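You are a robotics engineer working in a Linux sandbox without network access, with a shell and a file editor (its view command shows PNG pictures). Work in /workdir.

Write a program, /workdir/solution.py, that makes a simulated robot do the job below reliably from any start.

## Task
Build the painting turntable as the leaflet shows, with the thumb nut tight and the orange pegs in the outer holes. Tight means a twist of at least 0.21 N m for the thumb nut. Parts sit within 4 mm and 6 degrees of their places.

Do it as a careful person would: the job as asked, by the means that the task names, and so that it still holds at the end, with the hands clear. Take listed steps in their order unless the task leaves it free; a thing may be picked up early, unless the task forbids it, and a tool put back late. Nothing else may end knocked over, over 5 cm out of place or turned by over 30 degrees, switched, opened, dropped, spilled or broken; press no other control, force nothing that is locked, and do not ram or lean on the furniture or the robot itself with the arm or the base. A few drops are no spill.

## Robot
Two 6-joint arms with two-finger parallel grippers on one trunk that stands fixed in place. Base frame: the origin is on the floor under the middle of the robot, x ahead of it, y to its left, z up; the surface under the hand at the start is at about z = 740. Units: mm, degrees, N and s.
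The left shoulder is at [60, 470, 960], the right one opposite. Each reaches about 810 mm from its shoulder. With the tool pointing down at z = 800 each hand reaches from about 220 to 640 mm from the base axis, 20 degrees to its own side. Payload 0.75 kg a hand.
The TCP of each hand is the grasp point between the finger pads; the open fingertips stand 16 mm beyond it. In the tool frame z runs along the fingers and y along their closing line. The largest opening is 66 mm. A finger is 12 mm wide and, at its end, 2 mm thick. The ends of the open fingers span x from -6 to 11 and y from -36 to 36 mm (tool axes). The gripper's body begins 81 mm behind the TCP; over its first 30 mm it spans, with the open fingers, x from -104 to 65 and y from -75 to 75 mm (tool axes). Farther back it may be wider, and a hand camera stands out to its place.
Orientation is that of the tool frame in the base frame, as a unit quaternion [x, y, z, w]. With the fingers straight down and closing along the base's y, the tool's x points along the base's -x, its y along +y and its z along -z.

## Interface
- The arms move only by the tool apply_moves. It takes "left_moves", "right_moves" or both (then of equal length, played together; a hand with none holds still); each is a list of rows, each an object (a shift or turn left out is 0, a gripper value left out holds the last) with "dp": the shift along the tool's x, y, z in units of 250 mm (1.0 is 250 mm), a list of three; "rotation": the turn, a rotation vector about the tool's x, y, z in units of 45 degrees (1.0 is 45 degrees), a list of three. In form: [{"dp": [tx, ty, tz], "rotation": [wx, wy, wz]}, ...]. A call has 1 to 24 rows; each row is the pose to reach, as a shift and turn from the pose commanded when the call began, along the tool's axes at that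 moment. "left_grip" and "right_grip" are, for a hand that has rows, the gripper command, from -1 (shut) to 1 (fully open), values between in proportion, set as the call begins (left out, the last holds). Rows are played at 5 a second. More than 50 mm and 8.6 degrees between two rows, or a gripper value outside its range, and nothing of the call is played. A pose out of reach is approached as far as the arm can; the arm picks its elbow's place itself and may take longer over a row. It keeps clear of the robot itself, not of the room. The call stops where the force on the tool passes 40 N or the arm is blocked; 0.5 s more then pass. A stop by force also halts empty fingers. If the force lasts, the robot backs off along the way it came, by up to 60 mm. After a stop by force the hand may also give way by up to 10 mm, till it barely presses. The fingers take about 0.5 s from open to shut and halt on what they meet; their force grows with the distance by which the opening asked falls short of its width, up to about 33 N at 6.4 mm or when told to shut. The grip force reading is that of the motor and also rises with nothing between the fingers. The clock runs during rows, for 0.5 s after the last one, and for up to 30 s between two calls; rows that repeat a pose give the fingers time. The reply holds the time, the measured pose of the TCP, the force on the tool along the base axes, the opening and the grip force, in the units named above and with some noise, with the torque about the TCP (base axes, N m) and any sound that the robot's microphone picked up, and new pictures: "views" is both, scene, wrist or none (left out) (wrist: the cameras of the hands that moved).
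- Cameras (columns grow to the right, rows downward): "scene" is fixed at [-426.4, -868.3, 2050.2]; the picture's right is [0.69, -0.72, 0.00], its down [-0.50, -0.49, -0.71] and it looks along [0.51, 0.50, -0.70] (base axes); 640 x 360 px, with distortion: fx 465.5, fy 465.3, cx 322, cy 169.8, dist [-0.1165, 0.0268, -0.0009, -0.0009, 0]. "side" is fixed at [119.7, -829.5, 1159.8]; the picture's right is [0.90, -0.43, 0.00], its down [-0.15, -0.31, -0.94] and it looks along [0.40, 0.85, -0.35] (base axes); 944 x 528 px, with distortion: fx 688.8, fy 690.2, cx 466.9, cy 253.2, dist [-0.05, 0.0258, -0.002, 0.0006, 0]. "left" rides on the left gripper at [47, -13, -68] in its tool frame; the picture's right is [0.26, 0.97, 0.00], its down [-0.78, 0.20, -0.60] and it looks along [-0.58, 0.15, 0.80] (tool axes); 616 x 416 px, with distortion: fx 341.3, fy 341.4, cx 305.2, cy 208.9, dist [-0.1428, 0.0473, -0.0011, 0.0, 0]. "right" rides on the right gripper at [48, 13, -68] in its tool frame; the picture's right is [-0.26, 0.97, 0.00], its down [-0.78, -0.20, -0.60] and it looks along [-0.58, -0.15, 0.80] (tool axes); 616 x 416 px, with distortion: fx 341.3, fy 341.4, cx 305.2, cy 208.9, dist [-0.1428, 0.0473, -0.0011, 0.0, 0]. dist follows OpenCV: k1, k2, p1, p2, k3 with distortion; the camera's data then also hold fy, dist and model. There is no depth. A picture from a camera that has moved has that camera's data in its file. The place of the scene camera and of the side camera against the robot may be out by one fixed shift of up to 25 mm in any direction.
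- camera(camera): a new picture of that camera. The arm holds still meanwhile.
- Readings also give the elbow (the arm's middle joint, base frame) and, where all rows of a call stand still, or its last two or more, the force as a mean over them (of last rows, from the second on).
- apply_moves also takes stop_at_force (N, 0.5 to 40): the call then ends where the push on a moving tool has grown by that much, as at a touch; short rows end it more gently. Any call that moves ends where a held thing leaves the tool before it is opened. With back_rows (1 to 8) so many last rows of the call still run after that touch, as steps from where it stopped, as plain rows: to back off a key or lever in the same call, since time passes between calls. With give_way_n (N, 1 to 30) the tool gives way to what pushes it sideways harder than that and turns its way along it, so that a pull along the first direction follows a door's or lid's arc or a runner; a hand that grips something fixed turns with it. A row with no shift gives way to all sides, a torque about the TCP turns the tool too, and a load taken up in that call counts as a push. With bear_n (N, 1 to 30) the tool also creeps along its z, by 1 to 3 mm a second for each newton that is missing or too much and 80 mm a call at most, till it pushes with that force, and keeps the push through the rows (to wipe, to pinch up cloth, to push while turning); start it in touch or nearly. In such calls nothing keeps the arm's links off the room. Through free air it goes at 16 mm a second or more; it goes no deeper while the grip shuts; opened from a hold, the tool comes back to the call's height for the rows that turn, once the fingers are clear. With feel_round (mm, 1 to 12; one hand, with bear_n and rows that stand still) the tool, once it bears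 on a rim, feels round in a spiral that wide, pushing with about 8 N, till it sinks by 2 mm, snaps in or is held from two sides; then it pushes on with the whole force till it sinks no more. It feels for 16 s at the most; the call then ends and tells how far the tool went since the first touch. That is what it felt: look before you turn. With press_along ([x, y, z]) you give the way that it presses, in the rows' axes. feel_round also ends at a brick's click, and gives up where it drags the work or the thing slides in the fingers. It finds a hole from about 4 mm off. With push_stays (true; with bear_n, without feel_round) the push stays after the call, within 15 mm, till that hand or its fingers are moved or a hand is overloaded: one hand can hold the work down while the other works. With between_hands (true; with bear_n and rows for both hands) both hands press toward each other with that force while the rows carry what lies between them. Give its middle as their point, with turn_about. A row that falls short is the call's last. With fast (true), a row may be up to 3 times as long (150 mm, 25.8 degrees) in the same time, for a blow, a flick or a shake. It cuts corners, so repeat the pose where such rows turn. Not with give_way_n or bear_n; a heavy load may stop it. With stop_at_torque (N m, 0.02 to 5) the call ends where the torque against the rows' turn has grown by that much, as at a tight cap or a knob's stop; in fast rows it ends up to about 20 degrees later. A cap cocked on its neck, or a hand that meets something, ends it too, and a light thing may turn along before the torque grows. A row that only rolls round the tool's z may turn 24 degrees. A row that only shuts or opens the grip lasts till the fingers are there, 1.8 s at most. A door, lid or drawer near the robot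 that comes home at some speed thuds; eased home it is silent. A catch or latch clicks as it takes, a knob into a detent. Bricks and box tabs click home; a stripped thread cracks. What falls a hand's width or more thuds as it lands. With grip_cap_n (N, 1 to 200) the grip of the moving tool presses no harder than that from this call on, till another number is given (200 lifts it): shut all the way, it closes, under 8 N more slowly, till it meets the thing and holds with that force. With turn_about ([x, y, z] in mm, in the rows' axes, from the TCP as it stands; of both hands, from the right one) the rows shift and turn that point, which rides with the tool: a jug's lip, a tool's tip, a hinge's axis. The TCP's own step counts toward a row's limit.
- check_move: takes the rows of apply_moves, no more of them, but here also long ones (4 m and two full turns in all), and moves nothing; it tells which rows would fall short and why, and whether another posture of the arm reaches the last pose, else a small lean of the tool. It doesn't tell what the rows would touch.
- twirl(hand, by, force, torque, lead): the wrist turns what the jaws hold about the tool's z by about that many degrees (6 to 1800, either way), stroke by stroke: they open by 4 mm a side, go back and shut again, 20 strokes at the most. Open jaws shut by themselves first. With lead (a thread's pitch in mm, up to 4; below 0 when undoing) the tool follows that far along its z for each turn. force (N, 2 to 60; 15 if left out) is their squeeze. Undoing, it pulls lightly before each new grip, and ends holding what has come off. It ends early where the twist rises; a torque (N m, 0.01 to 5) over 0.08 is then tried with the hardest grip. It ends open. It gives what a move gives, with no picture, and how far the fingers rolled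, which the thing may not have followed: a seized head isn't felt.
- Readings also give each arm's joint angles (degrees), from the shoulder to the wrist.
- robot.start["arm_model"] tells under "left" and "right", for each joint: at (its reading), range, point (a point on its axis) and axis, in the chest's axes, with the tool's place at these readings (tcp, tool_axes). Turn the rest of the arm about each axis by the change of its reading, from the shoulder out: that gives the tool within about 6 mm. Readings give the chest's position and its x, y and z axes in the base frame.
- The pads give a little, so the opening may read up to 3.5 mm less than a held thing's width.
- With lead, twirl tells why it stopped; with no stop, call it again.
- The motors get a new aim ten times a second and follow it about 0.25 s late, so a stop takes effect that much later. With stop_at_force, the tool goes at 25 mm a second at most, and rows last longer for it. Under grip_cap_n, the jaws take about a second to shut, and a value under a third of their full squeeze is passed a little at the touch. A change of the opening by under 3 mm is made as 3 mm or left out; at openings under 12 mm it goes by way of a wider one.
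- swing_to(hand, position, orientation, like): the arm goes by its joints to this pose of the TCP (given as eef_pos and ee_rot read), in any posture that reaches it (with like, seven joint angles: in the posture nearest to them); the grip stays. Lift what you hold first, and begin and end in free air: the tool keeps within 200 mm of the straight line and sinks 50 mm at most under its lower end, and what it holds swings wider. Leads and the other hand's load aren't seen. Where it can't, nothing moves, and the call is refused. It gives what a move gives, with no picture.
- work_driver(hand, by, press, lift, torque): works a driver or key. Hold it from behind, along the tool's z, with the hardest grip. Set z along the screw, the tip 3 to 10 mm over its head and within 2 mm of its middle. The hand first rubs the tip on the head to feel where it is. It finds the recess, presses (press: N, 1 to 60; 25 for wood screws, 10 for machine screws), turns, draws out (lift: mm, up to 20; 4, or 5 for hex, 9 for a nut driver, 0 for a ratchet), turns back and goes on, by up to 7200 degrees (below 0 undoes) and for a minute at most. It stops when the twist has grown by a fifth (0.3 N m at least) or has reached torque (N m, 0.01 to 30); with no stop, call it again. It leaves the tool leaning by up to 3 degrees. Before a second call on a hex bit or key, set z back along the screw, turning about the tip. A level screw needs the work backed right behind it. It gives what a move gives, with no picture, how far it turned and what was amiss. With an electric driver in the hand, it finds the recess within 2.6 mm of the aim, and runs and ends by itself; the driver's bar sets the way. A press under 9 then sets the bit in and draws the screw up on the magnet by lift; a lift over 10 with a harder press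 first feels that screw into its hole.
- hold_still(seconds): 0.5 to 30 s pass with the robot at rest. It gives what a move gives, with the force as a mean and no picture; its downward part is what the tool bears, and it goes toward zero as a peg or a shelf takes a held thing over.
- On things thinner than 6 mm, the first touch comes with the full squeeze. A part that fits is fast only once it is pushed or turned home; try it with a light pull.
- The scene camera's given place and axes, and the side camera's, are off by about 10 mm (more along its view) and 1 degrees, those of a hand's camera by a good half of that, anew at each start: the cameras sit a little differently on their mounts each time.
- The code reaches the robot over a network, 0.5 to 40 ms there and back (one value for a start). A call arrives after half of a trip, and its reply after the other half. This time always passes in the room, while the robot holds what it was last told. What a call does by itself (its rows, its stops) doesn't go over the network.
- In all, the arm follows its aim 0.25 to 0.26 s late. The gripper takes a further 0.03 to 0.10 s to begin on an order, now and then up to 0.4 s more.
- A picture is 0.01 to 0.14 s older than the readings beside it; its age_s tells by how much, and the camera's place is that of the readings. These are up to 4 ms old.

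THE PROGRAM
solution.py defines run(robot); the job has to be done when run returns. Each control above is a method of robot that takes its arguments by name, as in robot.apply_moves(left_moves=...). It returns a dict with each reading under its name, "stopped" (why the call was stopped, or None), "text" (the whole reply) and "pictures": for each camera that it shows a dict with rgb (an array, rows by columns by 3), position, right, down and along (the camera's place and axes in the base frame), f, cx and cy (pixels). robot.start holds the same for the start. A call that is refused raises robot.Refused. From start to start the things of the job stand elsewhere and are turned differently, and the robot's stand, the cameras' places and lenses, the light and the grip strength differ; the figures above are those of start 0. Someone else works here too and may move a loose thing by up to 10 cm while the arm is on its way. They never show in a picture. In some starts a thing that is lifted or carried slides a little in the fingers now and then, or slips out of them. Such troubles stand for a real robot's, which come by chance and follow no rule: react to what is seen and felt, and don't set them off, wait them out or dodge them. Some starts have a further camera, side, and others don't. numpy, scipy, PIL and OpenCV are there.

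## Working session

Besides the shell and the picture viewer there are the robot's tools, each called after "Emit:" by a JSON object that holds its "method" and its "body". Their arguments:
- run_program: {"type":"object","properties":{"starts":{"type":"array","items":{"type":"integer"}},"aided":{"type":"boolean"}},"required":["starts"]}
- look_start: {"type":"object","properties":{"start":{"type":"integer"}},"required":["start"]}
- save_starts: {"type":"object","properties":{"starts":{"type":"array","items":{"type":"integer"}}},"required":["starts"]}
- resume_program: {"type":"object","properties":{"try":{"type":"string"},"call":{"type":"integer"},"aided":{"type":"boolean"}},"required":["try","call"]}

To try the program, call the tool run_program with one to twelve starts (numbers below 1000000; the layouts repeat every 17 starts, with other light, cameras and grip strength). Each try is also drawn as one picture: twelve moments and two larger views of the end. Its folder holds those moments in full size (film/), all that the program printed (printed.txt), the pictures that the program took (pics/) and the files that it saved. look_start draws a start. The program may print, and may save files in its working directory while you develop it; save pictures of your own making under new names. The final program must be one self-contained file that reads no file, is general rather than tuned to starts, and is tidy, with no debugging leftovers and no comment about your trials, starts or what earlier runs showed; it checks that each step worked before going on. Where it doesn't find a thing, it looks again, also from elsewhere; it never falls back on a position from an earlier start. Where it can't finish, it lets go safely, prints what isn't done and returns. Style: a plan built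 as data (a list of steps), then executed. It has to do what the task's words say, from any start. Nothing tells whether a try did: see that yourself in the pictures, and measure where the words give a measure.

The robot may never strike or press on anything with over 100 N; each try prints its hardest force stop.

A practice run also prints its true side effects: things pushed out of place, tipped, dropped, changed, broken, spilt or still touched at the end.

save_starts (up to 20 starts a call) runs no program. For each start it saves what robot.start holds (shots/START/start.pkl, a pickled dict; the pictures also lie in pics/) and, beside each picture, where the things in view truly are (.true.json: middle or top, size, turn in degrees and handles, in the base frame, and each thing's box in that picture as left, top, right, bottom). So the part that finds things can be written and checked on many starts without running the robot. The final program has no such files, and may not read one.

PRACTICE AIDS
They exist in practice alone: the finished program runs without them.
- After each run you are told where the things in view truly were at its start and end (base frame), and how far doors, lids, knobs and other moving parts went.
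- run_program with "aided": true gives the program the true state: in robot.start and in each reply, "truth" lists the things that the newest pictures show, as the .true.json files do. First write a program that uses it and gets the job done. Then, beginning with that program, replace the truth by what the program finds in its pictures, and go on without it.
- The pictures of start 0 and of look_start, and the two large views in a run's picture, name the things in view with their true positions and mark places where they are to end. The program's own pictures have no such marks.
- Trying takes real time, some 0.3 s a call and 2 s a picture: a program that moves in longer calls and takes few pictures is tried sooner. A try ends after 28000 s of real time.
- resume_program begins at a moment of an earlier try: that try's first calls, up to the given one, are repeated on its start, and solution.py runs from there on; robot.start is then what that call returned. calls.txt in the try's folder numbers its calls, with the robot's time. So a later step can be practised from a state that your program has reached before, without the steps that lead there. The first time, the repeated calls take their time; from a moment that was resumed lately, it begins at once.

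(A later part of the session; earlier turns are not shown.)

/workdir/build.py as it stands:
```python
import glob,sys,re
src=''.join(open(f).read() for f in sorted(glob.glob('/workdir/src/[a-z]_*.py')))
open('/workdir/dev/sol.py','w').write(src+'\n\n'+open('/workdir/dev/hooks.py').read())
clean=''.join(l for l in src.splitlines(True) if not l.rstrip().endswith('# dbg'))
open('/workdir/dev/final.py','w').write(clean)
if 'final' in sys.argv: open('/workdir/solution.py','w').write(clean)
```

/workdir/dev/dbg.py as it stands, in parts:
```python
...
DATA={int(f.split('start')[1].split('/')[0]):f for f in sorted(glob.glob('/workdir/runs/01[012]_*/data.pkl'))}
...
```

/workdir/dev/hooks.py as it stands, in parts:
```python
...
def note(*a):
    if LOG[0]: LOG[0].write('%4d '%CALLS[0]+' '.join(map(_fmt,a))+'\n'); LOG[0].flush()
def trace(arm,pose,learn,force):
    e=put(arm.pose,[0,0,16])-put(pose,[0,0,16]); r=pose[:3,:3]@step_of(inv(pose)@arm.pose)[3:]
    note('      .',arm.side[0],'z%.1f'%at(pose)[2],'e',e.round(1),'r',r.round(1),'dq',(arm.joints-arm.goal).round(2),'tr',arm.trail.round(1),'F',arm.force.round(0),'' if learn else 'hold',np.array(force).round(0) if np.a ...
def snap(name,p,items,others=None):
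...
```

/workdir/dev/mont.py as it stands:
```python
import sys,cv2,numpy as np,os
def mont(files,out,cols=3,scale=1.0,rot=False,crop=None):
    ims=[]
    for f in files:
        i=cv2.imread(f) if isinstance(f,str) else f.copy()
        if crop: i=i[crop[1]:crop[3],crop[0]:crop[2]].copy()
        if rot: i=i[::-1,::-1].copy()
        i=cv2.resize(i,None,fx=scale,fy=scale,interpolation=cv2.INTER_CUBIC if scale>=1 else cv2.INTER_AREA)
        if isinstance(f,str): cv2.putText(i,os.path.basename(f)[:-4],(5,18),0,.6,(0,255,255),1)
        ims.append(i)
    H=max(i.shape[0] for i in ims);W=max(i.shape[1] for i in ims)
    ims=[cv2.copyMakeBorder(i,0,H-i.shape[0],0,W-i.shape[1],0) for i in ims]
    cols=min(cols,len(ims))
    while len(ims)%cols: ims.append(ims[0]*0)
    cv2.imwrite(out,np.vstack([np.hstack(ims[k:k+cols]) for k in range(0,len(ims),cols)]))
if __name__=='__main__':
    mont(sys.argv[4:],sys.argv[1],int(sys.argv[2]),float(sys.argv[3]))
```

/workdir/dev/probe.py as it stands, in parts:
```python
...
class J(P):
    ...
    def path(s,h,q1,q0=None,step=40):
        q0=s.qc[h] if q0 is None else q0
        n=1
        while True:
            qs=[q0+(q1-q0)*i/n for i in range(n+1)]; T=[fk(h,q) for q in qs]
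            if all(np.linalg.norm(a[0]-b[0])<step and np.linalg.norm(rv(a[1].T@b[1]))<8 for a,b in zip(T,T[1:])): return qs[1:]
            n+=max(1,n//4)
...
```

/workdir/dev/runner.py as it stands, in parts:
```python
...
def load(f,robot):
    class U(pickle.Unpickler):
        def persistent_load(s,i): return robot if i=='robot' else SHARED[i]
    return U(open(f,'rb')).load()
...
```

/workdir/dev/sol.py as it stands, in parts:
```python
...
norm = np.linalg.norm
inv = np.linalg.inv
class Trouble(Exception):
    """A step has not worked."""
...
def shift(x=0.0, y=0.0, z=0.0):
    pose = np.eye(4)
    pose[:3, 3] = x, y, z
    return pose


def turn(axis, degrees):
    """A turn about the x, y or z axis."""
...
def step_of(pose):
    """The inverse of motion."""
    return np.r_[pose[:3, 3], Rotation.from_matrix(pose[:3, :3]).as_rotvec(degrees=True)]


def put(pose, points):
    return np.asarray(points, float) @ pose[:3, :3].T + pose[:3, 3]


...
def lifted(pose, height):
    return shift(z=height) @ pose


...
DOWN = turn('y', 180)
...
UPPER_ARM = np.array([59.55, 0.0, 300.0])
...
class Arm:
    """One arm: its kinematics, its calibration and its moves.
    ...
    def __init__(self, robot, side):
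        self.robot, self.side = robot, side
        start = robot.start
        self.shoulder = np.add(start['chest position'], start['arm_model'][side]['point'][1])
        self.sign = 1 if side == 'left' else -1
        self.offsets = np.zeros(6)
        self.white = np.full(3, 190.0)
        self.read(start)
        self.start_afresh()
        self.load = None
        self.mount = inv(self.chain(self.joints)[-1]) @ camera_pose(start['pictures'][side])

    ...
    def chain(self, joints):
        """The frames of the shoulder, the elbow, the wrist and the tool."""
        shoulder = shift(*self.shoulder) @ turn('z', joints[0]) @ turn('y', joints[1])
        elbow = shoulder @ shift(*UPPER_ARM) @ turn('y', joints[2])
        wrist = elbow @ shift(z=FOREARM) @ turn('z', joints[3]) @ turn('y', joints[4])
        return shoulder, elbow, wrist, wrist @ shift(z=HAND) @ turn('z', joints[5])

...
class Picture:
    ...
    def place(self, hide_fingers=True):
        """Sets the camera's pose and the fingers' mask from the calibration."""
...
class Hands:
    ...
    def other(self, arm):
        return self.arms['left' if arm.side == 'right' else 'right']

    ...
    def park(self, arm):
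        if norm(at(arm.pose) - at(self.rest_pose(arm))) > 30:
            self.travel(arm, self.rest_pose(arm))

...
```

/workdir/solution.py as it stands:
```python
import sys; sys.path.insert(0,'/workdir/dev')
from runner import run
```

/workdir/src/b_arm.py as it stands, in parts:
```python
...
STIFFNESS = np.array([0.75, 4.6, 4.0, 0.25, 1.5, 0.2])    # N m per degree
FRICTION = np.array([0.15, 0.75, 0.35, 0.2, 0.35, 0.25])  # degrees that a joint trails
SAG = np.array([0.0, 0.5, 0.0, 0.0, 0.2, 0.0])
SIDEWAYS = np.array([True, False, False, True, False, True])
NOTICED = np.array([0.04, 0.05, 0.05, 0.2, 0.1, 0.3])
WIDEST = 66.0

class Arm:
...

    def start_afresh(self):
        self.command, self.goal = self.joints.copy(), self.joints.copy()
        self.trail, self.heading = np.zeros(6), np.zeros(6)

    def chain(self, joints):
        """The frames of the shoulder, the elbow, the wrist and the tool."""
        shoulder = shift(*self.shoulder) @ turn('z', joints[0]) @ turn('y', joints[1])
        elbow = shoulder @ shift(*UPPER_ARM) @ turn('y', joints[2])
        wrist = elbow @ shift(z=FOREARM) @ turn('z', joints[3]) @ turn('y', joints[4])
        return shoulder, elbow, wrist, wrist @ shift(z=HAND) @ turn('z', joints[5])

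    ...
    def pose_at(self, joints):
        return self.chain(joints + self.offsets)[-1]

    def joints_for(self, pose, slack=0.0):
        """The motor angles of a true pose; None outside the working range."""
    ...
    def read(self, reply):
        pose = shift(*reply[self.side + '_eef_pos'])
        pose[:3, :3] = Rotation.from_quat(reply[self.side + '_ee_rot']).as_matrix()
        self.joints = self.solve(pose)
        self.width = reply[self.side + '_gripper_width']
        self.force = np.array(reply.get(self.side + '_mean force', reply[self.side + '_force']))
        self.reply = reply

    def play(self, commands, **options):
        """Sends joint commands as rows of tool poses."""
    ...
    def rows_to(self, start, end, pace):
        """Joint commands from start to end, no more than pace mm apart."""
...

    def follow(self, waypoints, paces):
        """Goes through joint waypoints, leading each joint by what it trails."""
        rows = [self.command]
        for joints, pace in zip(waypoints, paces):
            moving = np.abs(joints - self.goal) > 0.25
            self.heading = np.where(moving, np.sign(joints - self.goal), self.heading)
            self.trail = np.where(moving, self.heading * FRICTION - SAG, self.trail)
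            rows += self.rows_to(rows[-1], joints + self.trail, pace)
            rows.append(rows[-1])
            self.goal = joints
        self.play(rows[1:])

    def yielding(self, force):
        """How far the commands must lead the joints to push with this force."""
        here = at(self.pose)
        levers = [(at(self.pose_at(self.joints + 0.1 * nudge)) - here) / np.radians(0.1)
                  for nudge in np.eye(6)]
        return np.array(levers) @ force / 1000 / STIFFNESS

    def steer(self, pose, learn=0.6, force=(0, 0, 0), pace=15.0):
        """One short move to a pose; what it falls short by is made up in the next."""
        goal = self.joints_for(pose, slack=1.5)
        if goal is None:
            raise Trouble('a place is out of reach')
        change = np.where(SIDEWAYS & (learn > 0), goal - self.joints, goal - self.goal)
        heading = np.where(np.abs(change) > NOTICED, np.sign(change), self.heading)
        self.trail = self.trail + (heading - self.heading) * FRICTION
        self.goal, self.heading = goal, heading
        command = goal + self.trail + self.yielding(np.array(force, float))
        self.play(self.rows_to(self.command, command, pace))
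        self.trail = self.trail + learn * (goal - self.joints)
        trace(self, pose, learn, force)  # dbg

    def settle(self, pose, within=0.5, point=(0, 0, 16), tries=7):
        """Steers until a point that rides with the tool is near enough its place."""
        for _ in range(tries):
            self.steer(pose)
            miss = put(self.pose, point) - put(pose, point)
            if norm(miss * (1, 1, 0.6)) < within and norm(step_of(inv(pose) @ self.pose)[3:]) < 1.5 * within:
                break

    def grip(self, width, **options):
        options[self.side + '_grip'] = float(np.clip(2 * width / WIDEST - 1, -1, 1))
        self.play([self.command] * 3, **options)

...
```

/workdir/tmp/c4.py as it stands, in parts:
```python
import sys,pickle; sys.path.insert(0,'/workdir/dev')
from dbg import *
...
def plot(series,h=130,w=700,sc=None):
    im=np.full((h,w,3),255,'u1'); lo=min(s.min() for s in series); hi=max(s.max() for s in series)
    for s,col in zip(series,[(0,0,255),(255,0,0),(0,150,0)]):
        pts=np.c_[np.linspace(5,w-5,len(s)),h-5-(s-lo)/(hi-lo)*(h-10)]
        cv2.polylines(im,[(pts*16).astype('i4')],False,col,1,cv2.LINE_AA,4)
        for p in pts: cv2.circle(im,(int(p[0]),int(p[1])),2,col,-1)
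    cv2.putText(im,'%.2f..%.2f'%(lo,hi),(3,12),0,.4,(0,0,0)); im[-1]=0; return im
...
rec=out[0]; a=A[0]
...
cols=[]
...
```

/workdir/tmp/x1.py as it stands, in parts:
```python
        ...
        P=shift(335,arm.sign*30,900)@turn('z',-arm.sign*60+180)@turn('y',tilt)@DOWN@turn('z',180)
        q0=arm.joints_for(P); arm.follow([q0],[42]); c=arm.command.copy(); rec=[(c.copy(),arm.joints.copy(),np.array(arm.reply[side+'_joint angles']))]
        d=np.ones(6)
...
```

View /workdir/tmp/a.png

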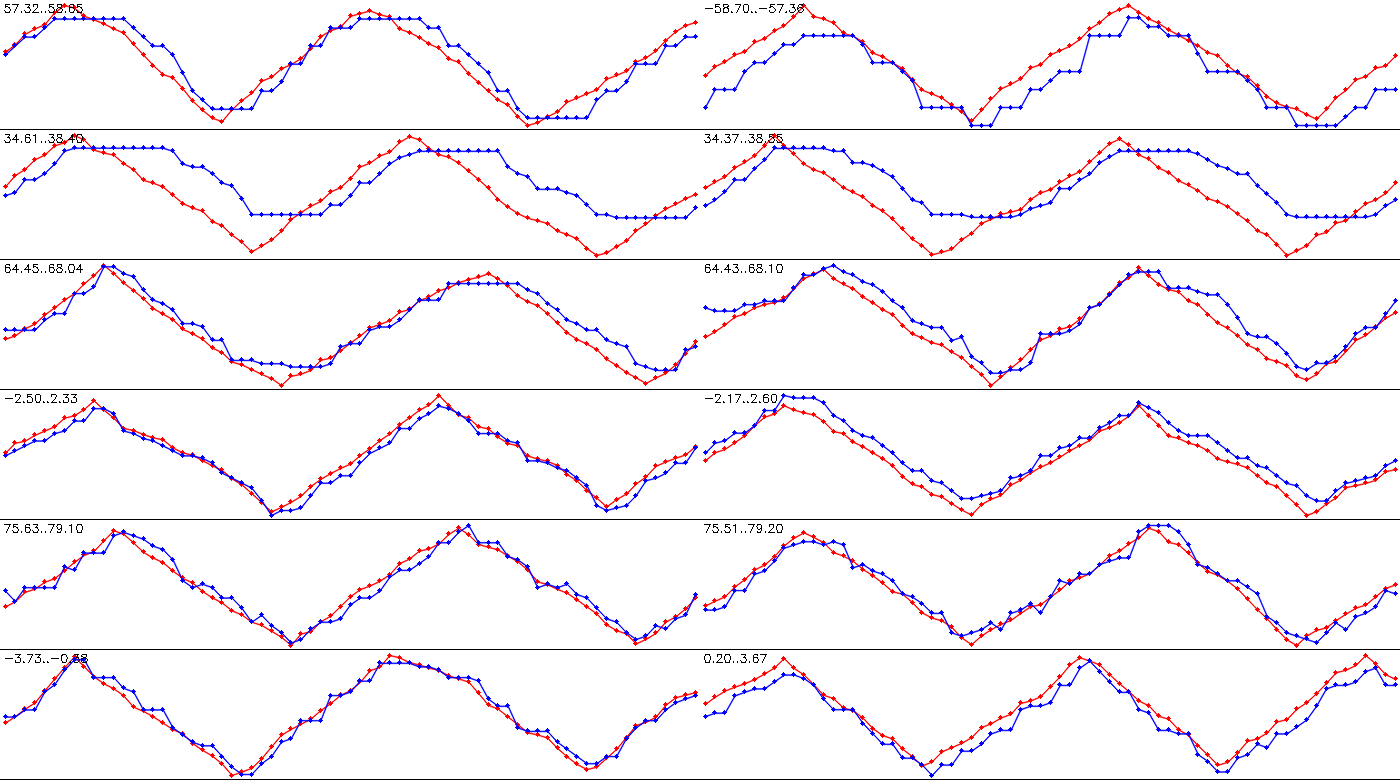

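```bash
cd /workdir; python3 - <<'E'
import re
s=open('src/b_arm.py').read()
s=s.replace('''FRICTION = np.array([0.15, 0.75, 0.35, 0.2, 0.35, 0.25])  # degrees that a joint trails
SAG = np.array([0.0, 0.5, 0.0, 0.0, 0.2, 0.0])
SIDEWAYS = np.array([True, False, False, True, False, True])
NOTICED = np.array([0.04, 0.05, 0.05, 0.2, 0.1, 0.3])
''','''FRICTION = np.array([0.1, 0.65, 0.2, 0.04, 0.06, 0.08])   # degrees that a joint trails
SAG = np.array([0.0, 0.45, 0.0, 0.0, 0.0, 0.0])
LET_BE = np.array([0.16, 0.25, 0.3, 0.0, 0.0, 0.0])        # misses that the wrist makes up for
TIP = np.array([2.4, 0.0, 16.0])
''')
a=s.index('    def start_afresh'); b=s.index('    def chain')
s=s[:a]+'''    def start_afresh(self):
        self.command, self.goal = self.joints.copy(), self.joints.copy()
        self.heading, self.lead = np.zeros(6), np.zeros(6)

'''+s[b:]
a=s.index('    def follow'); b=s.index('    def grip')
s=s[:a]+'''    def follow(self, waypoints, paces):
        """Goes through joint waypoints, leading each joint by what it trails."""
        rows = [self.command]
        for joints, pace in zip(waypoints, paces):
            self.heading = np.where(np.abs(joints - self.goal) > 0.25, np.sign(joints - self.goal), self.heading)
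            rows += self.rows_to(rows[-1], joints + self.heading * FRICTION - SAG, pace)
            rows.append(rows[-1])
            self.goal, self.lead = joints, np.zeros(6)
        self.play(rows[1:])

    def slopes(self, joints, point):
        """How a point that rides with the tool shifts and turns with each joint."""
        here = self.pose_at(joints)
        moved = [self.pose_at(joints + 0.1 * nudge) for nudge in np.eye(6)]
        return np.array([np.r_[put(pose, point) - put(here, point), step_of(pose @ inv(here))[3:]]
                         for pose in moved]).T / 0.1

    def steer(self, pose, point=TIP, learn=0.7, force=(0, 0, 0), pace=10.0):
        """One short move to a pose, making up a share of what the last one missed by.

        The big joints stick and slip, so their small misses are left to the wrist,
        which keeps the given point over its place. The force is pushed with on top.
        """
        goal = self.joints_for(pose, slack=1.5)
        if goal is None:
            raise Trouble('a place is out of reach')
        slopes = self.slopes(goal, point)
        step, miss = goal - self.goal, self.goal - self.joints
        step[:3] += (learn * miss * ((np.abs(miss + step) > LET_BE) | (np.abs(step) > 0.08)))[:3]
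        weighted = slopes * np.array([5, 5, 0, 2, 2, 8])[:, None]
        step[3:] += learn * np.linalg.lstsq(weighted[:, 3:], weighted @ (goal - self.joints - step), rcond=None)[0]
        heading = np.where(np.abs(step) > 0.05, np.sign(step), self.heading)
        lead = np.degrees(slopes[:3].T @ force) / 1000 / STIFFNESS
        command = self.command + step + (heading - self.heading) * FRICTION + lead - self.lead
        self.goal, self.heading, self.lead = goal, heading, lead
        self.play(self.rows_to(self.command, command, pace), give_way_n=30)
        trace(self, pose, point, learn, force)  # dbg

    def miss(self, pose, point=TIP):
        return put(self.pose, point) - put(pose, point)

    def settle(self, pose, point=TIP, within=0.5, tries=7):
        """Steers until a point that rides with the tool is near enough its place."""
        for _ in range(tries):
            self.steer(pose, point)
            turned = step_of(self.pose @ inv(pose))[3:]
            if norm(self.miss(pose, point) * (1, 1, 0.25)) < within and norm(turned * (0.5, 0.5, 1.5)) < within:
                break

'''+s[b:]
s=s.replace('''        self.play([self.command] * 3, **options)''','''        self.play([self.command] * 3, **options)''')
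open('src/b_arm.py','w').write(s)
h=open('dev/hooks.py').read()
h=h.replace("def trace(arm,pose,learn,force):","def trace(arm,pose,point,learn,force):").replace("e=put(arm.pose,[0,0,16])-put(pose,[0,0,16])","e=arm.miss(pose,point)").replace("arm.trail.round(1)","(arm.command-arm.joints).round(1)")
open('dev/hooks.py','w').write(h)
E
cat > tmp/x4.py <<'E'
rng=np.random.default_rng(0); import pickle
res=[]
for side in ('right','left'):
  arm=b.arms[side]; b.park(b.other(arm))
  for k in range(7):
    while True:
        tilt=rng.choice([0,0,12,24,36]); P=shift(335+rng.uniform(-100,100),rng.uniform(-100,100),rng.uniform(880,900))@turn('z',rng.uniform(0,360))@turn('y',tilt)@DOWN
        if arm.joints_for(P,-3) is not None and arm.joints_for(lifted(P,40),-3) is not None and arm.joints_for(P)[4]>35: break
    pt=np.array([0,0,40.]); arm.follow([arm.joints_for(lifted(P,40)),arm.joints_for(lifted(P,20))],[42,20]); note('target',P,tilt,arm.goal)
    E=[]
    for h in (14,9,5.5): arm.steer(lifted(P,h),pt); E.append(arm.miss(lifted(P,h),pt))
    c=CALLS[0]; arm.settle(lifted(P,3),pt,.4); c=CALLS[0]-c; E.append(arm.miss(lifted(P,3),pt))
    for h in (1.5,0,-1.5,-3): arm.steer(lifted(P,h),pt,learn=0 if k%2 else .5); E.append(arm.miss(lifted(P,h),pt))
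    res.append((k%2,c,np.array(E)))
for m in (0,1):
    E=np.array([r[2] for r in res if r[0]==m]); print('mode',m,'settle calls',[r[1] for r in res if r[0]==m],'lateral rms',np.sqrt((E[...,:2]**2).sum(2).mean(0)),'z',np.sqrt((E[...,2]**2).mean(0)))
E
echo '{"script":"/workdir/tmp/x4.py"}' > dev/cfg.json; python3 build.py
```

```text
(no output)
```

Emit:
{"method": "run_program", "body": {"starts": [0,1,2]}}

```text
start 0: the program ran to its end; ended at 198 s after 187 calls; force stops 0; side effects: none; picture: runs/019_start0/film.png
truly, at the start (base frame, mm): 
truly, at the end (base frame, mm): 
mode 0 settle calls [7, 1, 1, 7, 7, 7, 7, 1] lateral rms [1.34 1.24 1.07 1.33 0.79 0.95 0.88 1.  ] z [2.69 0.73 1.75 1.38 1.1  1.88 1.36 0.85]
mode 1 settle calls [5, 1, 7, 7, 7, 3] lateral rms [1.11 0.92 0.7  0.46 1.02 0.98 1.09 1.2 ] z [2.34 1.   0.41 1.56 1.3  1.66 1.83 1.89]

start 1: the program ran to its end; ended at 206 s after 199 calls; force stops 0; side effects: none; picture: runs/019_start1/film.png
truly, at the start (base frame, mm): 
truly, at the end (base frame, mm): 
mode 0 settle calls [7, 1, 7, 7, 7, 7, 7, 6] lateral rms [1.3  0.93 1.2  0.47 1.27 1.11 1.01 0.98] z [1.4  0.89 1.68 1.02 1.63 1.57 1.57 1.67]
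mode 1 settle calls [2, 7, 7, 7, 1, 7] lateral rms [0.67 1.04 0.93 0.92 1.1  1.37 1.35 1.62] z [1.42 1.05 1.81 1.36 0.77 0.83 1.1  1.61]

start 2: the program ran to its end; ended at 212 s after 206 calls; force stops 0; side effects: none; picture: runs/019_start2/film.png
truly, at the start (base frame, mm): 
truly, at the end (base frame, mm): 
mode 0 settle calls [1, 7, 7, 2, 7, 7, 7, 7] lateral rms [1.79 1.39 1.24 0.68 0.29 1.01 1.04 0.98] z [1.36 1.5  0.77 1.53 1.37 1.15 1.51 1.71]
mode 1 settle calls [7, 7, 7, 7, 7, 7] lateral rms [1.68 1.17 0.88 0.96 1.29 1.4  1.6  1.57] z [1.85 1.29 0.56 2.07 1.67 1.34 2.19 2.94]
```

```bash
cd /workdir; head -70 runs/019_start0/log.txt | cut -c1-200
```

```text
   0   travel left 0 5.00 25.00
   2 target (289.0 -91.8 880.3 y112.8 l144.0) 36 [ 44.52  15.71 109.01  45.26  50.23  83.4 ]
   3       . r z894.3 e [-1.   0.9  1.6] r [0.2 0.  0.6] dq [ 0.05 -0.01 -0.27  0.02  0.46 -0.3 ] tr [ 0.2  0.6  0.4  0.1 -0.3  0.2] F [1. 0. 2.]  
   4       . r z889.3 e [-0.7  0.1  0.3] r [-0.1  0.1 -0. ] dq [ 0.06 -0.03 -0.02 -0.07  0.11  0.22] tr [ 0.2  0.7  0.3  0.  -0.2  0. ] F [ 1. -0.  2.]  
   5       . r z885.8 e [-0.3  0.3  0.1] r [-0.1  0.1 -0. ] dq [ 0.04  0.05 -0.11 -0.07  0.13  0.21] tr [ 0.2  0.6  0.4 -0.  -0.4 -0. ] F [1. 0. 2.]  
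   6       . r z883.3 e [-0.6  0.2  0.2] r [-0.   0.1  0.2] dq [ 0.04  0.06 -0.14 -0.09  0.22 -0.  ] tr [ 0.2  0.6  0.5 -0.1 -0.6  0.1] F [0. 1. 3.]  
   7       . r z883.3 e [ 1.1 -0.3 -2.2] r [-0.3 -0.3 -0.3] dq [ 0.14  0.1   0.11 -0.37 -0.62  0.4 ] tr [0.1 0.5 0.3 0.  0.2 0.1] F [2. 1. 1.]  
   8       . r z883.3 e [-2.2 -1.1 -2. ] r [-0.4  0.3  0.3] dq [ 0.12  0.17  0.06 -0.3   0.25  0.23] tr [ 0.1  0.5  0.3  0.2 -0.4 -0.2] F [-2. -1.  0.]  
   9       . r z883.3 e [-0.4 -0.4 -2.3] r [-0.4 -0.1  0. ] dq [ 0.16  0.17  0.05 -0.34 -0.26  0.25] tr [ 0.1  0.5  0.3  0.4 -0.4 -0.3] F [1. 0. 1.]  
  10       . r z883.3 e [-0.  -0.3 -2.4] r [-0.3 -0.3 -0. ] dq [ 0.19  0.15  0.1  -0.33 -0.44  0.2 ] tr [-0.3  0.5  0.3  0.6 -0.2 -0.5] F [-1. -0.  1.]  
  11       . r z883.3 e [ 1.1  0.6 -1.4] r [ 0.2 -0.2 -0.3] dq [ 0.02  0.11  0.19  0.37 -0.62 -0.3 ] tr [-0.2  0.5  0.2  0.2  0.2 -0.3] F [2. 2. 2.]  
  12       . r z883.3 e [ 1.1  0.3 -1.7] r [ 0.1 -0.2 -0.3] dq [-0.    0.16  0.16  0.28 -0.54 -0.24] tr [-0.2  0.5  0.2  0.1  0.3 -0.4] F [0. 1. 1.]  
  13       . r z881.8 e [0.9 0.6 0.1] r [ 0.3 -0.2 -0.1] dq [-0.04 -0.01  0.07  0.31 -0.26 -0.41] tr [-0.2  0.6  0.3  0.1  0.2 -0.3] F [0. 2. 1.]  
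  14       . r z880.3 e [1.5 0.3 1.6] r [ 0.4 -0.2 -0.1] dq [-0.19 -0.14  0.02  0.38 -0.06 -0.49] tr [-0.   0.7  0.3  0.  -0.  -0.1] F [1. 0. 1.]  
  15       . r z878.8 e [ 0.2 -0.9 -0.7] r [0.  0.  0.1] dq [-0.15  0.06  0.1   0.12  0.06 -0.37] tr [ 0.2  0.6  0.3  0.2 -0.  -0.1] F [-1. -2.  1.]  
  16       . r z877.3 e [-0.2 -0.4  0.3] r [0.1 0.1 0.2] dq [-0.12  0.01 -0.02  0.13  0.26 -0.35] tr [ 0.2  0.6  0.4  0.3 -0.2 -0.1] F [ 1. -1.  3.]  
  18 target (417.6 21.3 894.6 y15.7 l156.0) 24 [  59.23   43.31   54.45  -17.93   65.45 -131.4 ]
  19       . r z908.6 e [ 0.7 -0.7  1.8] r [-0.   0.1 -0.2] dq [-0.11 -0.01 -0.36  0.13  0.44 -0.08] tr [ 0.2  0.3  0.8  0.  -0.7  0.1] F [1. 1. 2.]  
  20       . r z903.6 e [ 0.3 -0.8  0.8] r [-0.1  0.2  0. ] dq [-0.13 -0.02 -0.21  0.26  0.33 -0.34] tr [ 0.2  0.3  0.9  0.  -0.8  0.3] F [1. 1. 2.]  
  21       . r z900.1 e [ 0.1 -0.5 -0.4] r [-0.1  0.2  0.1] dq [-0.1   0.06 -0.12  0.25  0.16 -0.38] tr [ 0.2  0.3  1.   0.1 -0.9  0.4] F [2. 2. 1.]  
  22       . r z897.6 e [-0.8  0.1 -1.4] r [0.2 0.3 0.2] dq [-0.08 -0.17  0.53  0.38 -0.52 -0.23] tr [ 0.2  0.5  0.4  0.  -0.3  0.4] F [1. 1. 2.]  
  23       . r z897.6 e [-1.3 -1.1 -1.5] r [-0.   0.5  0.1] dq [-0.11 -0.15  0.42  0.48 -0.1  -0.24] tr [ 0.2  0.4 -0.2 -0.2 -0.4  0.5] F [-5. -8. -1.]  
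  24       . r z897.6 e [ 0.4  0.7 -0.3] r [0.4 0.1 0. ] dq [-0.1  -0.09  0.24  0.23 -0.51 -0.  ] tr [ 0.2  0.4 -0.4 -0.   0.   0.4] F [-2. -3.  1.]  
  25       . r z897.6 e [ 0.3  0.6 -0.4] r [ 0.3  0.  -0. ] dq [-0.07 -0.05  0.17  0.16 -0.38  0.03] tr [ 0.2  0.3 -0.3  0.1  0.   0.3] F [-2. -4.  0.]  
  26       . r z897.6 e [ 0.3 -0.2 -0.5] r [ 0.2  0.1 -0.1] dq [-0.11 -0.06  0.18  0.19 -0.22  0.07] tr [ 0.2  0.4 -0.3  0.  -0.   0. ] F [-5. -7. -1.]  
  27       . r z896.1 e [1.  0.2 1.5] r [ 0.2 -0.1 -0. ] dq [-0.09 -0.09 -0.07  0.04 -0.08 -0.04] tr [ 0.2  0.4  0.3  0.2 -0.3  0.3] F [-0. -1.  1.] hold 
  28       . r z894.6 e [ 1.  -0.1  1.9] r [ 0.2  0.  -0.1] dq [-0.14 -0.11 -0.16  0.16  0.09 -0.05] tr [ 0.2  0.4  0.4  0.1 -0.4  0.3] F [-1. -2.  2.] hold 
  29       . r z893.1 e [1.3 0.1 3.4] r [ 0.2 -0.1 -0.1] dq [-0.11 -0.16 -0.31  0.08  0.22 -0.05] tr [ 0.2  0.4  0.6  0.2 -0.6  0.3] F [1. 1. 2.] hold 
  30       . r z891.6 e [1.2 0.3 3.5] r [ 0.2 -0.1 -0.1] dq [-0.09 -0.13 -0.38  0.08  0.27 -0.05] tr [ 0.2  0.4  0.7  0.2 -0.6  0.3] F [1. 0. 2.] hold 
  32 target (398.2 -99.5 897.1 y-167.9 l168.0) 12 [45.03 40.08 57.34  6.5  92.67 32.67]
  33       . r z911.1 e [0.4 0.4 4.7] r [0.1 0.  0.1] dq [-0.04 -0.08 -0.75  0.08  0.77 -0.09] tr [ 0.3  0.4  1.1  0.  -0.9  0.1] F [0. 2. 1.]  
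  34       . r z906.1 e [-0.6 -0.3  1.6] r [0.1 0.  0. ] dq [-0.02 -0.28  0.21  0.09  0.01 -0.05] tr [ 0.3  0.7  0.7  0.  -0.5  0.1] F [0. 3. 2.]  
  35       . r z902.6 e [-0.3 -0.1 -0.1] r [ 0.1  0.  -0.1] dq [-0.03 -0.13  0.26  0.1  -0.2   0.03] tr [ 0.3  0.7  0.5 -0.  -0.3  0.1] F [0. 0. 2.]  
  36       . r z900.1 e [-0.1  0.2  0.6] r [ 0.1  0.  -0.1] dq [-0.02 -0.07  0.02  0.1  -0.02  0.06] tr [ 0.3  0.7  0.5 -0.1 -0.4 -0. ] F [1. 1. 2.]  
  37       . r z898.6 e [-0.2  0.2  0.6] r [ 0.1  0.  -0.2] dq [-0.02 -0.09  0.06  0.11 -0.04  0.17] tr [ 0.3  0.8  0.5 -0.1 -0.3 -0.2] F [2. 1. 2.]  
  38       . r z897.1 e [-0.5  0.3  1.4] r [ 0.1  0.  -0.2] dq [ 0.01 -0.17  0.04  0.11  0.05  0.21] tr [ 0.3  0.8  0.5 -0.1 -0.4 -0.3] F [1. 1. 2.]  
  39       . r z895.6 e [-0.1  0.2  0.9] r [0.1 0.  0.1] dq [-0.01 -0.08 -0.03  0.08  0.04 -0.16] tr [ 0.3  0.7  0.5 -0.3 -0.4 -0. ] F [1. 0. 2.]  
  40       . r z894.1 e [-0.   0.4  0.3] r [ 0.1 -0.1  0.1] dq [ 0.03 -0.1   0.09  0.01 -0.15 -0.13] tr [ 0.2  0.8  0.4 -0.2 -0.2  0. ] F [1. 1. 2.]  
  42 target (380.9 -64.9 897.3 y14.9 l144.0) 36 [  61.02   21.03   96.76  -38.86   42.46 -109.23]
  43       . r z911.3 e [ 0.4 -0.2  1.9] r [ 0.   0.  -0.2] dq [-0.04 -0.13 -0.22  0.29  0.32 -0.24] tr [ 0.1  0.7  0.8 -0.3 -0.5  0.5] F [1. 1. 2.]  
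  44       . r z906.3 e [-0.1 -1.3 -0.2] r [ 0.   0.  -0.2] dq [-0.05 -0.14  0.25 -0.04 -0.04  0.19] tr [ 0.2  0.8  0.5 -0.1 -0.4  0. ] F [1. 0. 2.]  
  45       . r z902.8 e [-0.1 -0.3 -0.2] r [-0.  0.  0.] dq [-0.03 -0.03  0.07  0.05 -0.04 -0.11] tr [ 0.1  0.8  0.5 -0.1 -0.4  0.2] F [0. 1. 2.]  
  46       . r z900.3 e [ 0.  -0.1 -0.3] r [-0.2  0.   0.2] dq [-0.02  0.05 -0.05  0.1   0.04 -0.4 ] tr [ 0.1  0.7  0.6 -0.1 -0.5  0.5] F [-0.  0.  2.]  
  47       . r z898.8 e [-0.2  0.  -0.4] r [-0.2  0.   0.2] dq [ 0.01  0.06 -0.04  0.08  0.05 -0.35] tr [ 0.1  0.7  0.6 -0.1 -0.5  0.5] F [ 0. -1.  2.] hold 
  48       . r z897.3 e [-0.2  0.   0.1] r [-0.1  0.   0.3] dq [-0.03 -0.05  0.03  0.14 -0.06 -0.41] tr [ 0.1  0.8  0.5 -0.1 -0.4  0.5] F [1. 0. 2.] hold 
  49       . r z895.8 e [-0.3  0.1 -0.3] r [-0.1  0.   0.4] dq [-0.02 -0.02  0.07  0.11 -0.14 -0.46] tr [ 0.1  0.8  0.5 -0.1 -0.4  0.6] F [-1. -1.  1.] hold 
  50       . r z894.3 e [-0.1  0.7  0. ] r [-0.1  0.   0.4] dq [-0.01  0.05 -0.12  0.2  -0.04 -0.56] tr [ 0.1  0.7  0.7 -0.2 -0.4  0.7] F [0. 1. 2.] hold 
  51 target (299.4 18.9 886.8 y-39.0 l168.0) 12 [ 68.08  45.7   49.06 -11.46  88.84 -72.31]
  52       . r z900.8 e [0.2 0.1 3.7] r [ 0.1 -0.1 -0.1] dq [ 0.01 -0.18 -0.38 -0.04  0.46  0.02] tr [ 0.1  0.4  1.   0.1 -0.7  0.5] F [0. 2. 2.]  
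  53       . r z895.8 e [ 0.2 -0.7  0.9] r [-0.1 -0.2 -0.1] dq [ 0.02 -0.18  0.19 -0.16  0.01  0.15] tr [ 0.1  0.5  0.6  0.3 -0.4  0.3] F [0. 2. 2.]  
  54       . r z892.3 e [ 0.2 -0.3  0.2] r [-0.1 -0.2 -0.1] dq [ 0.04 -0.04  0.08 -0.16 -0.01  0.17] tr [ 0.1  0.5  0.6  0.4 -0.4  0.2] F [-0.  2.  2.]  
  55       . r z889.8 e [ 0.2 -0.3 -0.2] r [-0.1 -0.2 -0.1] dq [ 0.04 -0.03  0.12 -0.16 -0.07  0.18] tr [ 0.1  0.5  0.5  0.4 -0.4  0.1] F [0. 1. 2.]  
  56       . r z888.3 e [ 0.2 -1.1 -1.7] r [-0.4 -0.  -0.1] dq [ 0.01  0.23 -0.05 -0.17  0.19  0.14] tr [ 0.1  0.3  0.6  0.5 -0.6  0.1] F [-1. -2.  1.]  
  57       . r z886.8 e [ 0.2 -0.6 -3.1] r [-0.3 -0.1 -0. ] dq [ 0.04  0.29  0.11 -0.18 -0.14  0.12] tr [ 0.1  0.2  0.5  0.6 -0.4  0.1] F [1. 4. 2.]  
  58       . r z885.3 e [ 0.1 -0.6 -1.8] r [-0.3 -0.1 -0. ] dq [ 0.05  0.22 -0.02 -0.18  0.05  0.09] tr [ 0.1  0.3  0.6  0.6 -0.7  0.1] F [-0.  1.  1.]  
  59       . r z883.8 e [ 0.6  0.2 -1.2] r [-0.  -0.1 -0. ] dq [-0.02  0.18 -0.09 -0.06 -0.08  0.01] tr [ 0.1  0.3  0.7  0.5 -0.6  0.2] F [-0.  0.  1.]  
  61 target (280.4 24.6 881.7 y119.8 l180.0) 0 [ 65.97  41.9   56.18  -0.    81.92 126.21]
  62       . r z895.7 e [ 0.4 -0.2  2.8] r [-0.   0.2 -0. ] dq [-0.1  -0.   -0.54  0.13  0.64 -0.11] tr [-0.   0.3  1.1  0.3 -0.7 -0. ] F [1. 1. 2.]  
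  63       . r z890.7 e [ 0.7 -0.2  1. ] r [-0.  0. -0.] dq [-0.07 -0.03 -0.14  0.    0.17 -0.07] tr [-0.   0.3  1.   0.5 -0.6 -0.1] F [0. 2. 2.]  
  64       . r z887.2 e [ 0.8 -0.4 -0.2] r [-0.  0. -0.] dq [-0.09 -0.01  0.06  0.   -0.05 -0.08] tr [-0.   0.3  0.9  0.6 -0.5 -0.1] F [-0.  2.  2.]  
  65       . r z884.7 e [ 0.7 -0.4 -0.1] r [ 0.  0. -0.] dq [-0.08 -0.03  0.07  0.   -0.04 -0.07] tr [-0.   0.3  0.9  0.7 -0.4 -0.1] F [1. 1. 2.]  
  66       . r z884.7 e [-0.1  0.1 -1.5] r [ 0.1  0.2 -0. ] dq [-0.09  0.07  0.16  0.23 -0.25 -0.12] tr [-0.   0.2  0.8  0.7 -0.2 -0.1] F [-0.  1.  2.]  
  67       . r z884.7 e [-0.3  0.  -1.8] r [ 0.1  0.4 -0. ] dq [-0.13  0.14  0.08  0.36 -0.15 -0.19] tr [ 0.   0.2  0.9  0.5 -0.3 -0.1] F [1. 2. 1.]  
  68       . r z884.7 e [-0.3 -0.1 -2. ] r [ 0.1  0.4 -0. ] dq [-0.13  0.13  0.15  0.36 -0.2  -0.19] tr [ 0.   0.2  0.8  0.5 -0.3 -0.1] F [2. 1. 3.]  
  69       . r z884.7 e [-0.6 -0.2 -2.1] r [ 0.1  0.4 -0. ] dq [-0.11  0.08  0.26  0.36 -0.26 -0.17] tr [ 0.   0.2  0.7  0.4 -0.3 -0.1] F [1. 1. 2.]  
  70       . r z884.7 e [-0.6 -0.3 -2.3] r [ 0.1  0.4 -0. ] dq [-0.11  0.07  0.32  0.36 -0.31 -0.17] tr [ 0.   0.2  0.6  0.3 -0.3 -0.1] F [ 0. -0.  2.]  
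  71       . r z884.7 e [-0.6 -0.5 -1.8] r [-0.2  0.4 -0. ] dq [-0.08  0.25 -0.12  0.27  0.18 -0.12] tr [-0.   0.   0.4  0.3 -0.6 -0.1] F [-2. -3.  0.]  
  72       . r z883.2 e [-0.3 -0.5 -2.1] r [-0.2  0.4 -0. ] dq [-0.11  0.3  -0.15  0.27  0.16 -0.15] tr [ 0.  -0.   0.9  0.3 -0.7 -0.1] F [-2. -6.  0.] hold 
  73       . r z881.7 e [-0.2 -0.5 -1.3] r [-0.2  0.4 -0. ] dq [-0.12  0.27 -0.25  0.27  0.3  -0.16] tr [ 0.   0.   1.   0.3 -0.8 -0.1] F [-2. -2.  0.] hold 
  74       . r z880.2 e [ 0.   0.1 -0.3] r [-0.1  0.3 -0. ] dq [-0.11  0.26 -0.42  0.26  0.37 -0.15] tr [ 0.   0.   1.1  0.3 -0.9 -0.1] F [-0.  0.  2.] hold 
```

```bash
cd /workdir; cat > tmp/x5.py <<'E'
import pickle
arm=b.arms['right']; out={}
P=shift(335,-30,900)@turn('z',60+180)@DOWN@turn('z',180)
def go(tag,offs,n=1,**o):
    arm.follow([arm.joints_for(lifted(P,30)),arm.joints_for(P)],[42,20]); rec=[]
    for d in offs:
        q=arm.joints_for(shift(*d)@P); arm.play([q]*n,**o); r=arm.reply
        w=np.r_[r.get('right_mean force',r['right_force']),r['right_ft_torque']]; J=arm.slopes(arm.joints,[0,0,0])
        tau=np.degrees(J[:3].T@w[:3])/1000+J[3:].T@w[3:]
        rec.append(np.r_[q,arm.joints,tau,w])
    out[tag]=np.array(rec)
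ramp=[(0,0,-.25*i) for i in range(50)]
go('plain',ramp); go('give',ramp,give_way_n=30)
go('still',[(0,0,0)]*15+[(0,0,-.02*(i%2)) for i in range(15)]+[(0,0,-.6*(i%2)) for i in range(20)])
go('stillgive',[(0,0,0)]*15+[(0,0,-.02*(i%2)) for i in range(15)]+[(0,0,-.6*(i%2)) for i in range(20)],give_way_n=30)
pickle.dump(out,open('id.pkl','wb'))
E
echo '{"script":"/workdir/tmp/x5.py"}' > dev/cfg.json
cat > tmp/c5.py <<'E'
exec(open('tmp/c4.py').read().split("out=pickle")[0])
out=pickle.load(open(sys.argv[1]+'/id.pkl','rb')); cols=[]
for k,R in out.items():
    C,Q,T=R[:,:6],R[:,6:12],R[:,12:18]
    cols.append(np.vstack([plot([C[:,i]-C[0,i],Q[:,i]-C[0,i],(Q[:,i]-T[:,i]/STIFFNESS[i]-C[0,i])][:3 if i in(1,2,4) else 2],h=170,w=400) for i in (0,1,2,3,4)]))
cv2.imwrite('tmp/a.png',np.hstack(cols))
E
```

```text
(no output)
```

Emit:
{"method": "run_program", "body": {"starts": [0,1]}}

```text
start 0: the program ran to its end; ended at 154 s after 204 calls; force stops 0; side effects: none; picture: runs/020_start0/film.png
truly, at the start (base frame, mm): 
truly, at the end (base frame, mm):

start 1: the program ran to its end; ended at 153 s after 204 calls; force stops 0; side effects: none; picture: runs/020_start1/film.png
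truly, at the start (base frame, mm): 
truly, at the end (base frame, mm):
```

```bash
cd /workdir; python3 tmp/c5.py runs/020_start0
```

```text
(no output)
```

View /workdir/tmp/a.png

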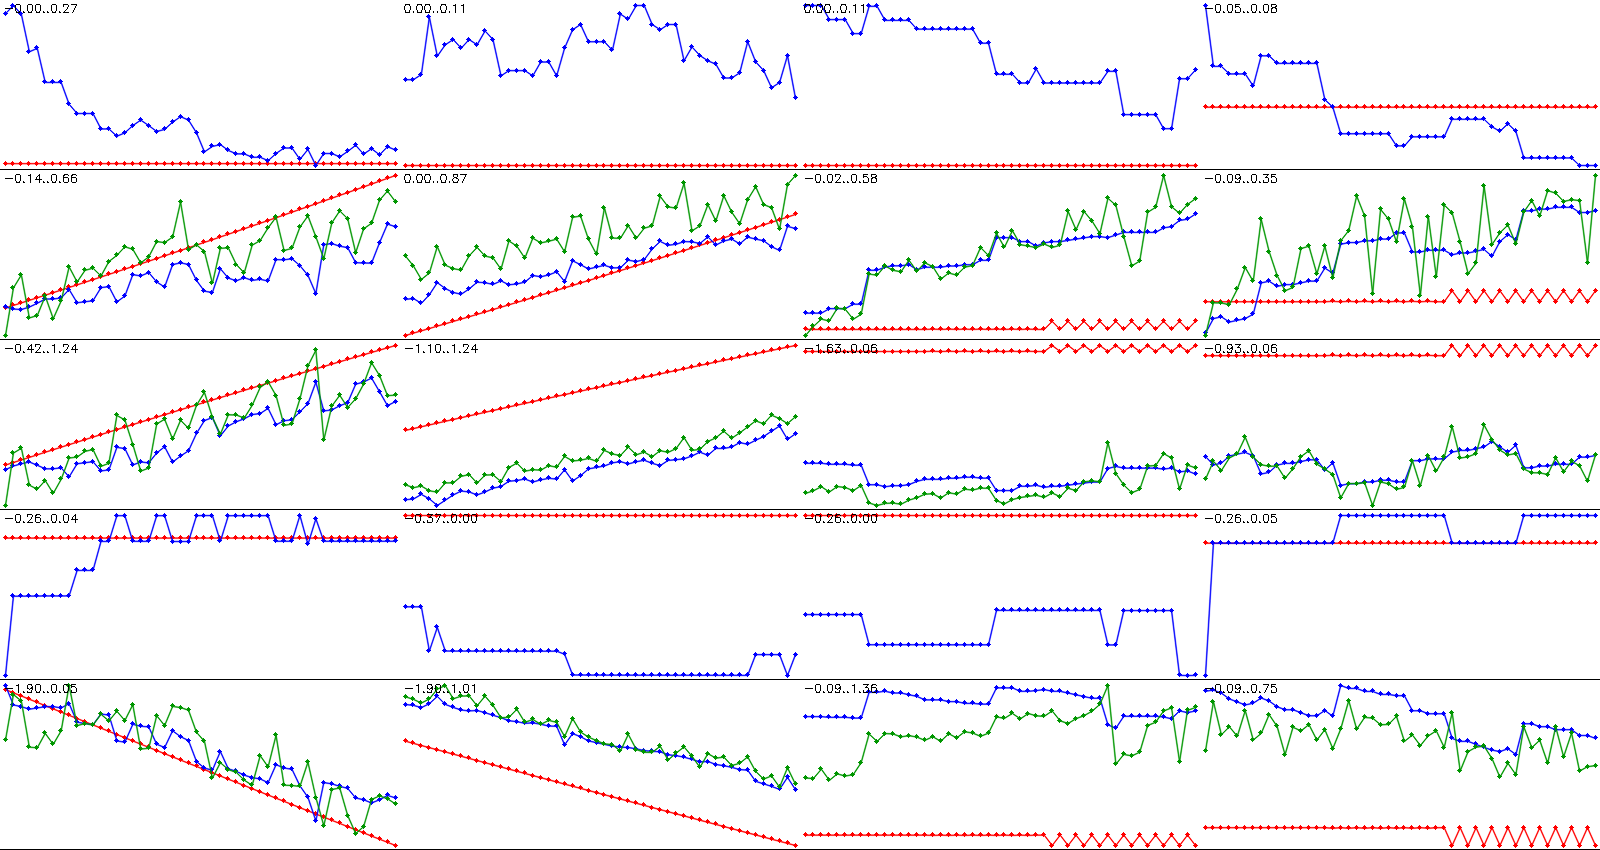

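```bash
cd /workdir; cat > tmp/c6.py <<'E'
import sys,pickle; sys.path.insert(0,'/workdir/dev')
from dbg import *
for n in (17,18,23):
    st,out=pickle.load(open(DATA[n],'rb'))
    class R: start=st
    A={s:Arm(R,s) for s in('right','left')}
    if n==17: print([k for k in out[0][2]]); print(st['arm_model']['right'], st['chest position'], st['chest axes']); print(out[3][2]['text'])
    for side in A:
        D=[];E=[]
        for s,t,r in out:
            if s!=side: continue
            a=A[s]; a.read(r); J=np.array(r[s+'_joint angles'])[[0,1,3,4,5,6]]*([-1,1,1,-1,1,-1] if s=='left' else 1)
            D.append(J-a.joints); c=a.chain(a.joints); E.append(put(inv(c[0]),r[s+'_elbow'])-UPPER_ARM)
        D=np.array(D);E=np.array(E); print(n,side,len(D),D.mean(0),D.std(0),E.mean(0),E.std(0))
E
python3 tmp/c6.py
```

```text
['stopped', 'text', 'time_s', 'left_eef_pos', 'left_ee_rot', 'left_force', 'left_mean force', 'left_ft_torque', 'left_gripper_width', 'left_gripper_force', 'left_joint angles', 'left_elbow', 'right_eef_pos', 'right_ee_rot', 'right_force', 'right_mean force', 'right_ft_torque', 'right_gripper_width', 'right_gripper_force', 'right_joint angles', 'right_elbow', "right joints allow a turn about the tool's z of", 'chest position', 'chest axes', 'truth', 'pictures']
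{'at': [53.35, 22.96, 0.0, 66.34, 0.08, 91.71, 53.01], 'range': [[-175.0, 175.0], [-104.0, 70.0], [0.0, 0.0], [2.0, 178.0], [-175.0, 175.0], [-105.0, 126.0], [-175.0, 175.0]], 'point': [[60.0, -470.0, -48.1], [60.0, -470.0, 0.0], [60.0, -470.0, 0.0], [162.6, -332.1, 253.0], [282.0, -171.7, 255.5], [341.7, -91.5, 256.7], [340.4, -92.8, 152.0]], 'axis': [[0.0, 0.0, 1.0], [-0.8023, 0.597, 0.0], [0.0, 0.0, 0.0], [-0.8023, 0.597, 0.0], [0.5969, 0.8022, 0.0124], [-0.8023, 0.5969, 0.0015], [-0.0116, -0.0131, -0.9998]], 'slides': [False, False, False, False, False, False, False], 'tcp': [339.4, -94.1, 57.0], 'tool_axes': [[-0.9999, -0.005, 0.0108], [-0.0051, 0.9999, -0.0131], [-0.0108, -0.0131, -0.9999]]} [0.2, -0.1, 960.1] [[1.0, -0.0002, 0.0], [0.0002, 1.0, 0.0], [0.0, 0.0, 1.0]]
time_s: 11.5
left_eef_pos: [247.1, 439.9, 1022.4]
left_ee_rot: [0.078, 0.997, -0.005, 0.006]
left_force: [2.0, 0.0, 0.0]
left_mean force: [2.28, -0.57, 0.63]
left_ft_torque: [0.03, -0.05, -0.05]
left_gripper_width: 65.9
left_gripper_force: 0.1
left_joint angles: [8.6, -32.8, 0.0, 127.0, 0.5, 84.9, -0.5]
left_elbow: [-51.0, 486.9, 1243.9]
right_eef_pos: [395.2, -1.0, 917.1]
right_ee_rot: [-0.131, 0.989, -0.012, 0.073]
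right_force: [-5.5, -8.0, -1.2]
right_mean force: [-5.56, -8.93, -1.53]
right_ft_torque: [0.13, -0.03, -0.02]
right_gripper_width: 30.0
right_gripper_force: 0.0
right_joint angles: [56.9, 47.2, 0.0, 43.8, -7.3, 84.6, 42.1]
right_elbow: [202.1, -251.9, 1120.0]
right joints allow a turn about the tool's z of: [130.0, -210.0]
chest position: [0.2, -0.1, 960.1]
chest axes: [[1.0, 0.0, 0.0], [0.0, 1.0, 0.0], [0.0, 0.0, 1.0]]
17 right 17 [-0.02  0.01 -0.03  0.02  0.01 -0.08] [0.04 0.05 0.08 0.07 0.07 0.07] [-0.23  0.09 -0.05] [0.34 0.36 0.24]
17 left 14 [ 0.01  0.06 -0.13 -0.07  0.07  0.12] [0.04 0.09 0.17 0.1  0.16 0.11] [ 0.28 -0.21 -0.31] [0.54 0.34 0.29]
18 right 17 [ 0.02 -0.03  0.07  0.05 -0.04 -0.08] [0.04 0.05 0.1  0.09 0.08 0.11] [-0.2  -0.19  0.02] [0.42 0.31 0.35]
18 left 14 [-0.   -0.08  0.15 -0.06 -0.06  0.1 ] [0.04 0.11 0.2  0.07 0.15 0.1 ] [-0.33  0.13  0.32] [0.55 0.19 0.33]
23 right 17 [-0.02 -0.04  0.09  0.04 -0.04 -0.07] [0.04 0.07 0.11 0.08 0.08 0.11] [-0.07 -0.02  0.29] [0.45 0.33 0.38]
23 left 14 [-0.02  0.01 -0.02 -0.   -0.01  0.03] [0.02 0.08 0.16 0.1  0.15 0.09] [ 0.02  0.14 -0.  ] [0.55 0.25 0.22]
```

```bash
cd /workdir; cat > tmp/x4.py <<'E'
rng=np.random.default_rng(0); import pickle
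res=[]
LEAD=np.array([.6,2.0,1.2,1.0,1.0,1.0])
def peck(arm,pose,trail,mode,pt,way):
    goal=arm.joints_for(pose); down=goal-arm.joints_for(lifted(pose,1))
    def row(h,s): return goal+trail-down*h-way*LEAD*s
    rows={0:[row(5,.8),row(8,.8),row(8,.8),row(7,.55),row(6,.3),row(5,0),row(2.5,0),row(0,0)],
          1:[row(2,1),row(2,1),row(1.5,.75),row(1,.5),row(.5,.25),row(0,0)],
          2:[row(8,.8),row(12,.8),row(12,.8),row(11,.4),row(10,0),row(5,0),row(0,0)]}[mode]
    arm.play(rows,give_way_n=30); arm.goal=goal
    trace(arm,pose,pt,1,0)
    return goal-arm.joints
for side in ('right','left'):
  arm=b.arms[side]; b.park(b.other(arm))
  for k in range(9):
    while True:
        tilt=rng.choice([0,0,12,24,36]); P=shift(335+rng.uniform(-100,100),rng.uniform(-100,100),rng.uniform(880,900))@turn('z',rng.uniform(0,360))@turn('y',tilt)@DOWN
        if arm.joints_for(P,-3) is not None and arm.joints_for(lifted(P,40),-3) is not None and arm.joints_for(P)[4]>35: break
    pt=np.array([0,0,40.]); arm.follow([arm.joints_for(lifted(P,40)),arm.joints_for(lifted(P,12))],[42,20]); note('target',P,tilt,arm.goal,'mode',k%3)
    down=arm.joints_for(P)-arm.joints_for(lifted(P,1)); way=np.where(down<-.003,-1,1)
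    E=[]; trail=way*FRICTION-SAG
    for h,g in ((3,1),(3,.7),(3,.5),(3,.4),(0,0),(-1.5,0)):
        trail=trail+g*peck(arm,lifted(P,h),trail,k%3,pt,way); E.append(arm.miss(lifted(P,h),pt))
    for h in (-4,-6.5):
        arm.play([arm.joints_for(lifted(P,h))+trail],give_way_n=30); E.append(arm.miss(lifted(P,h),pt)); arm.goal=arm.joints_for(lifted(P,h))
    res.append((k%3,0,np.array(E)))
for m in (0,1,2):
    E=np.array([r[2] for r in res if r[0]==m]); print('mode',m,'lateral rms',np.sqrt((E[...,:2]**2).sum(2).mean(0)),'z',np.sqrt((E[...,2]**2).mean(0)))
E
echo '{"script":"/workdir/tmp/x4.py"}' > dev/cfg.json; python3 build.py
```

```text
(no output)
```

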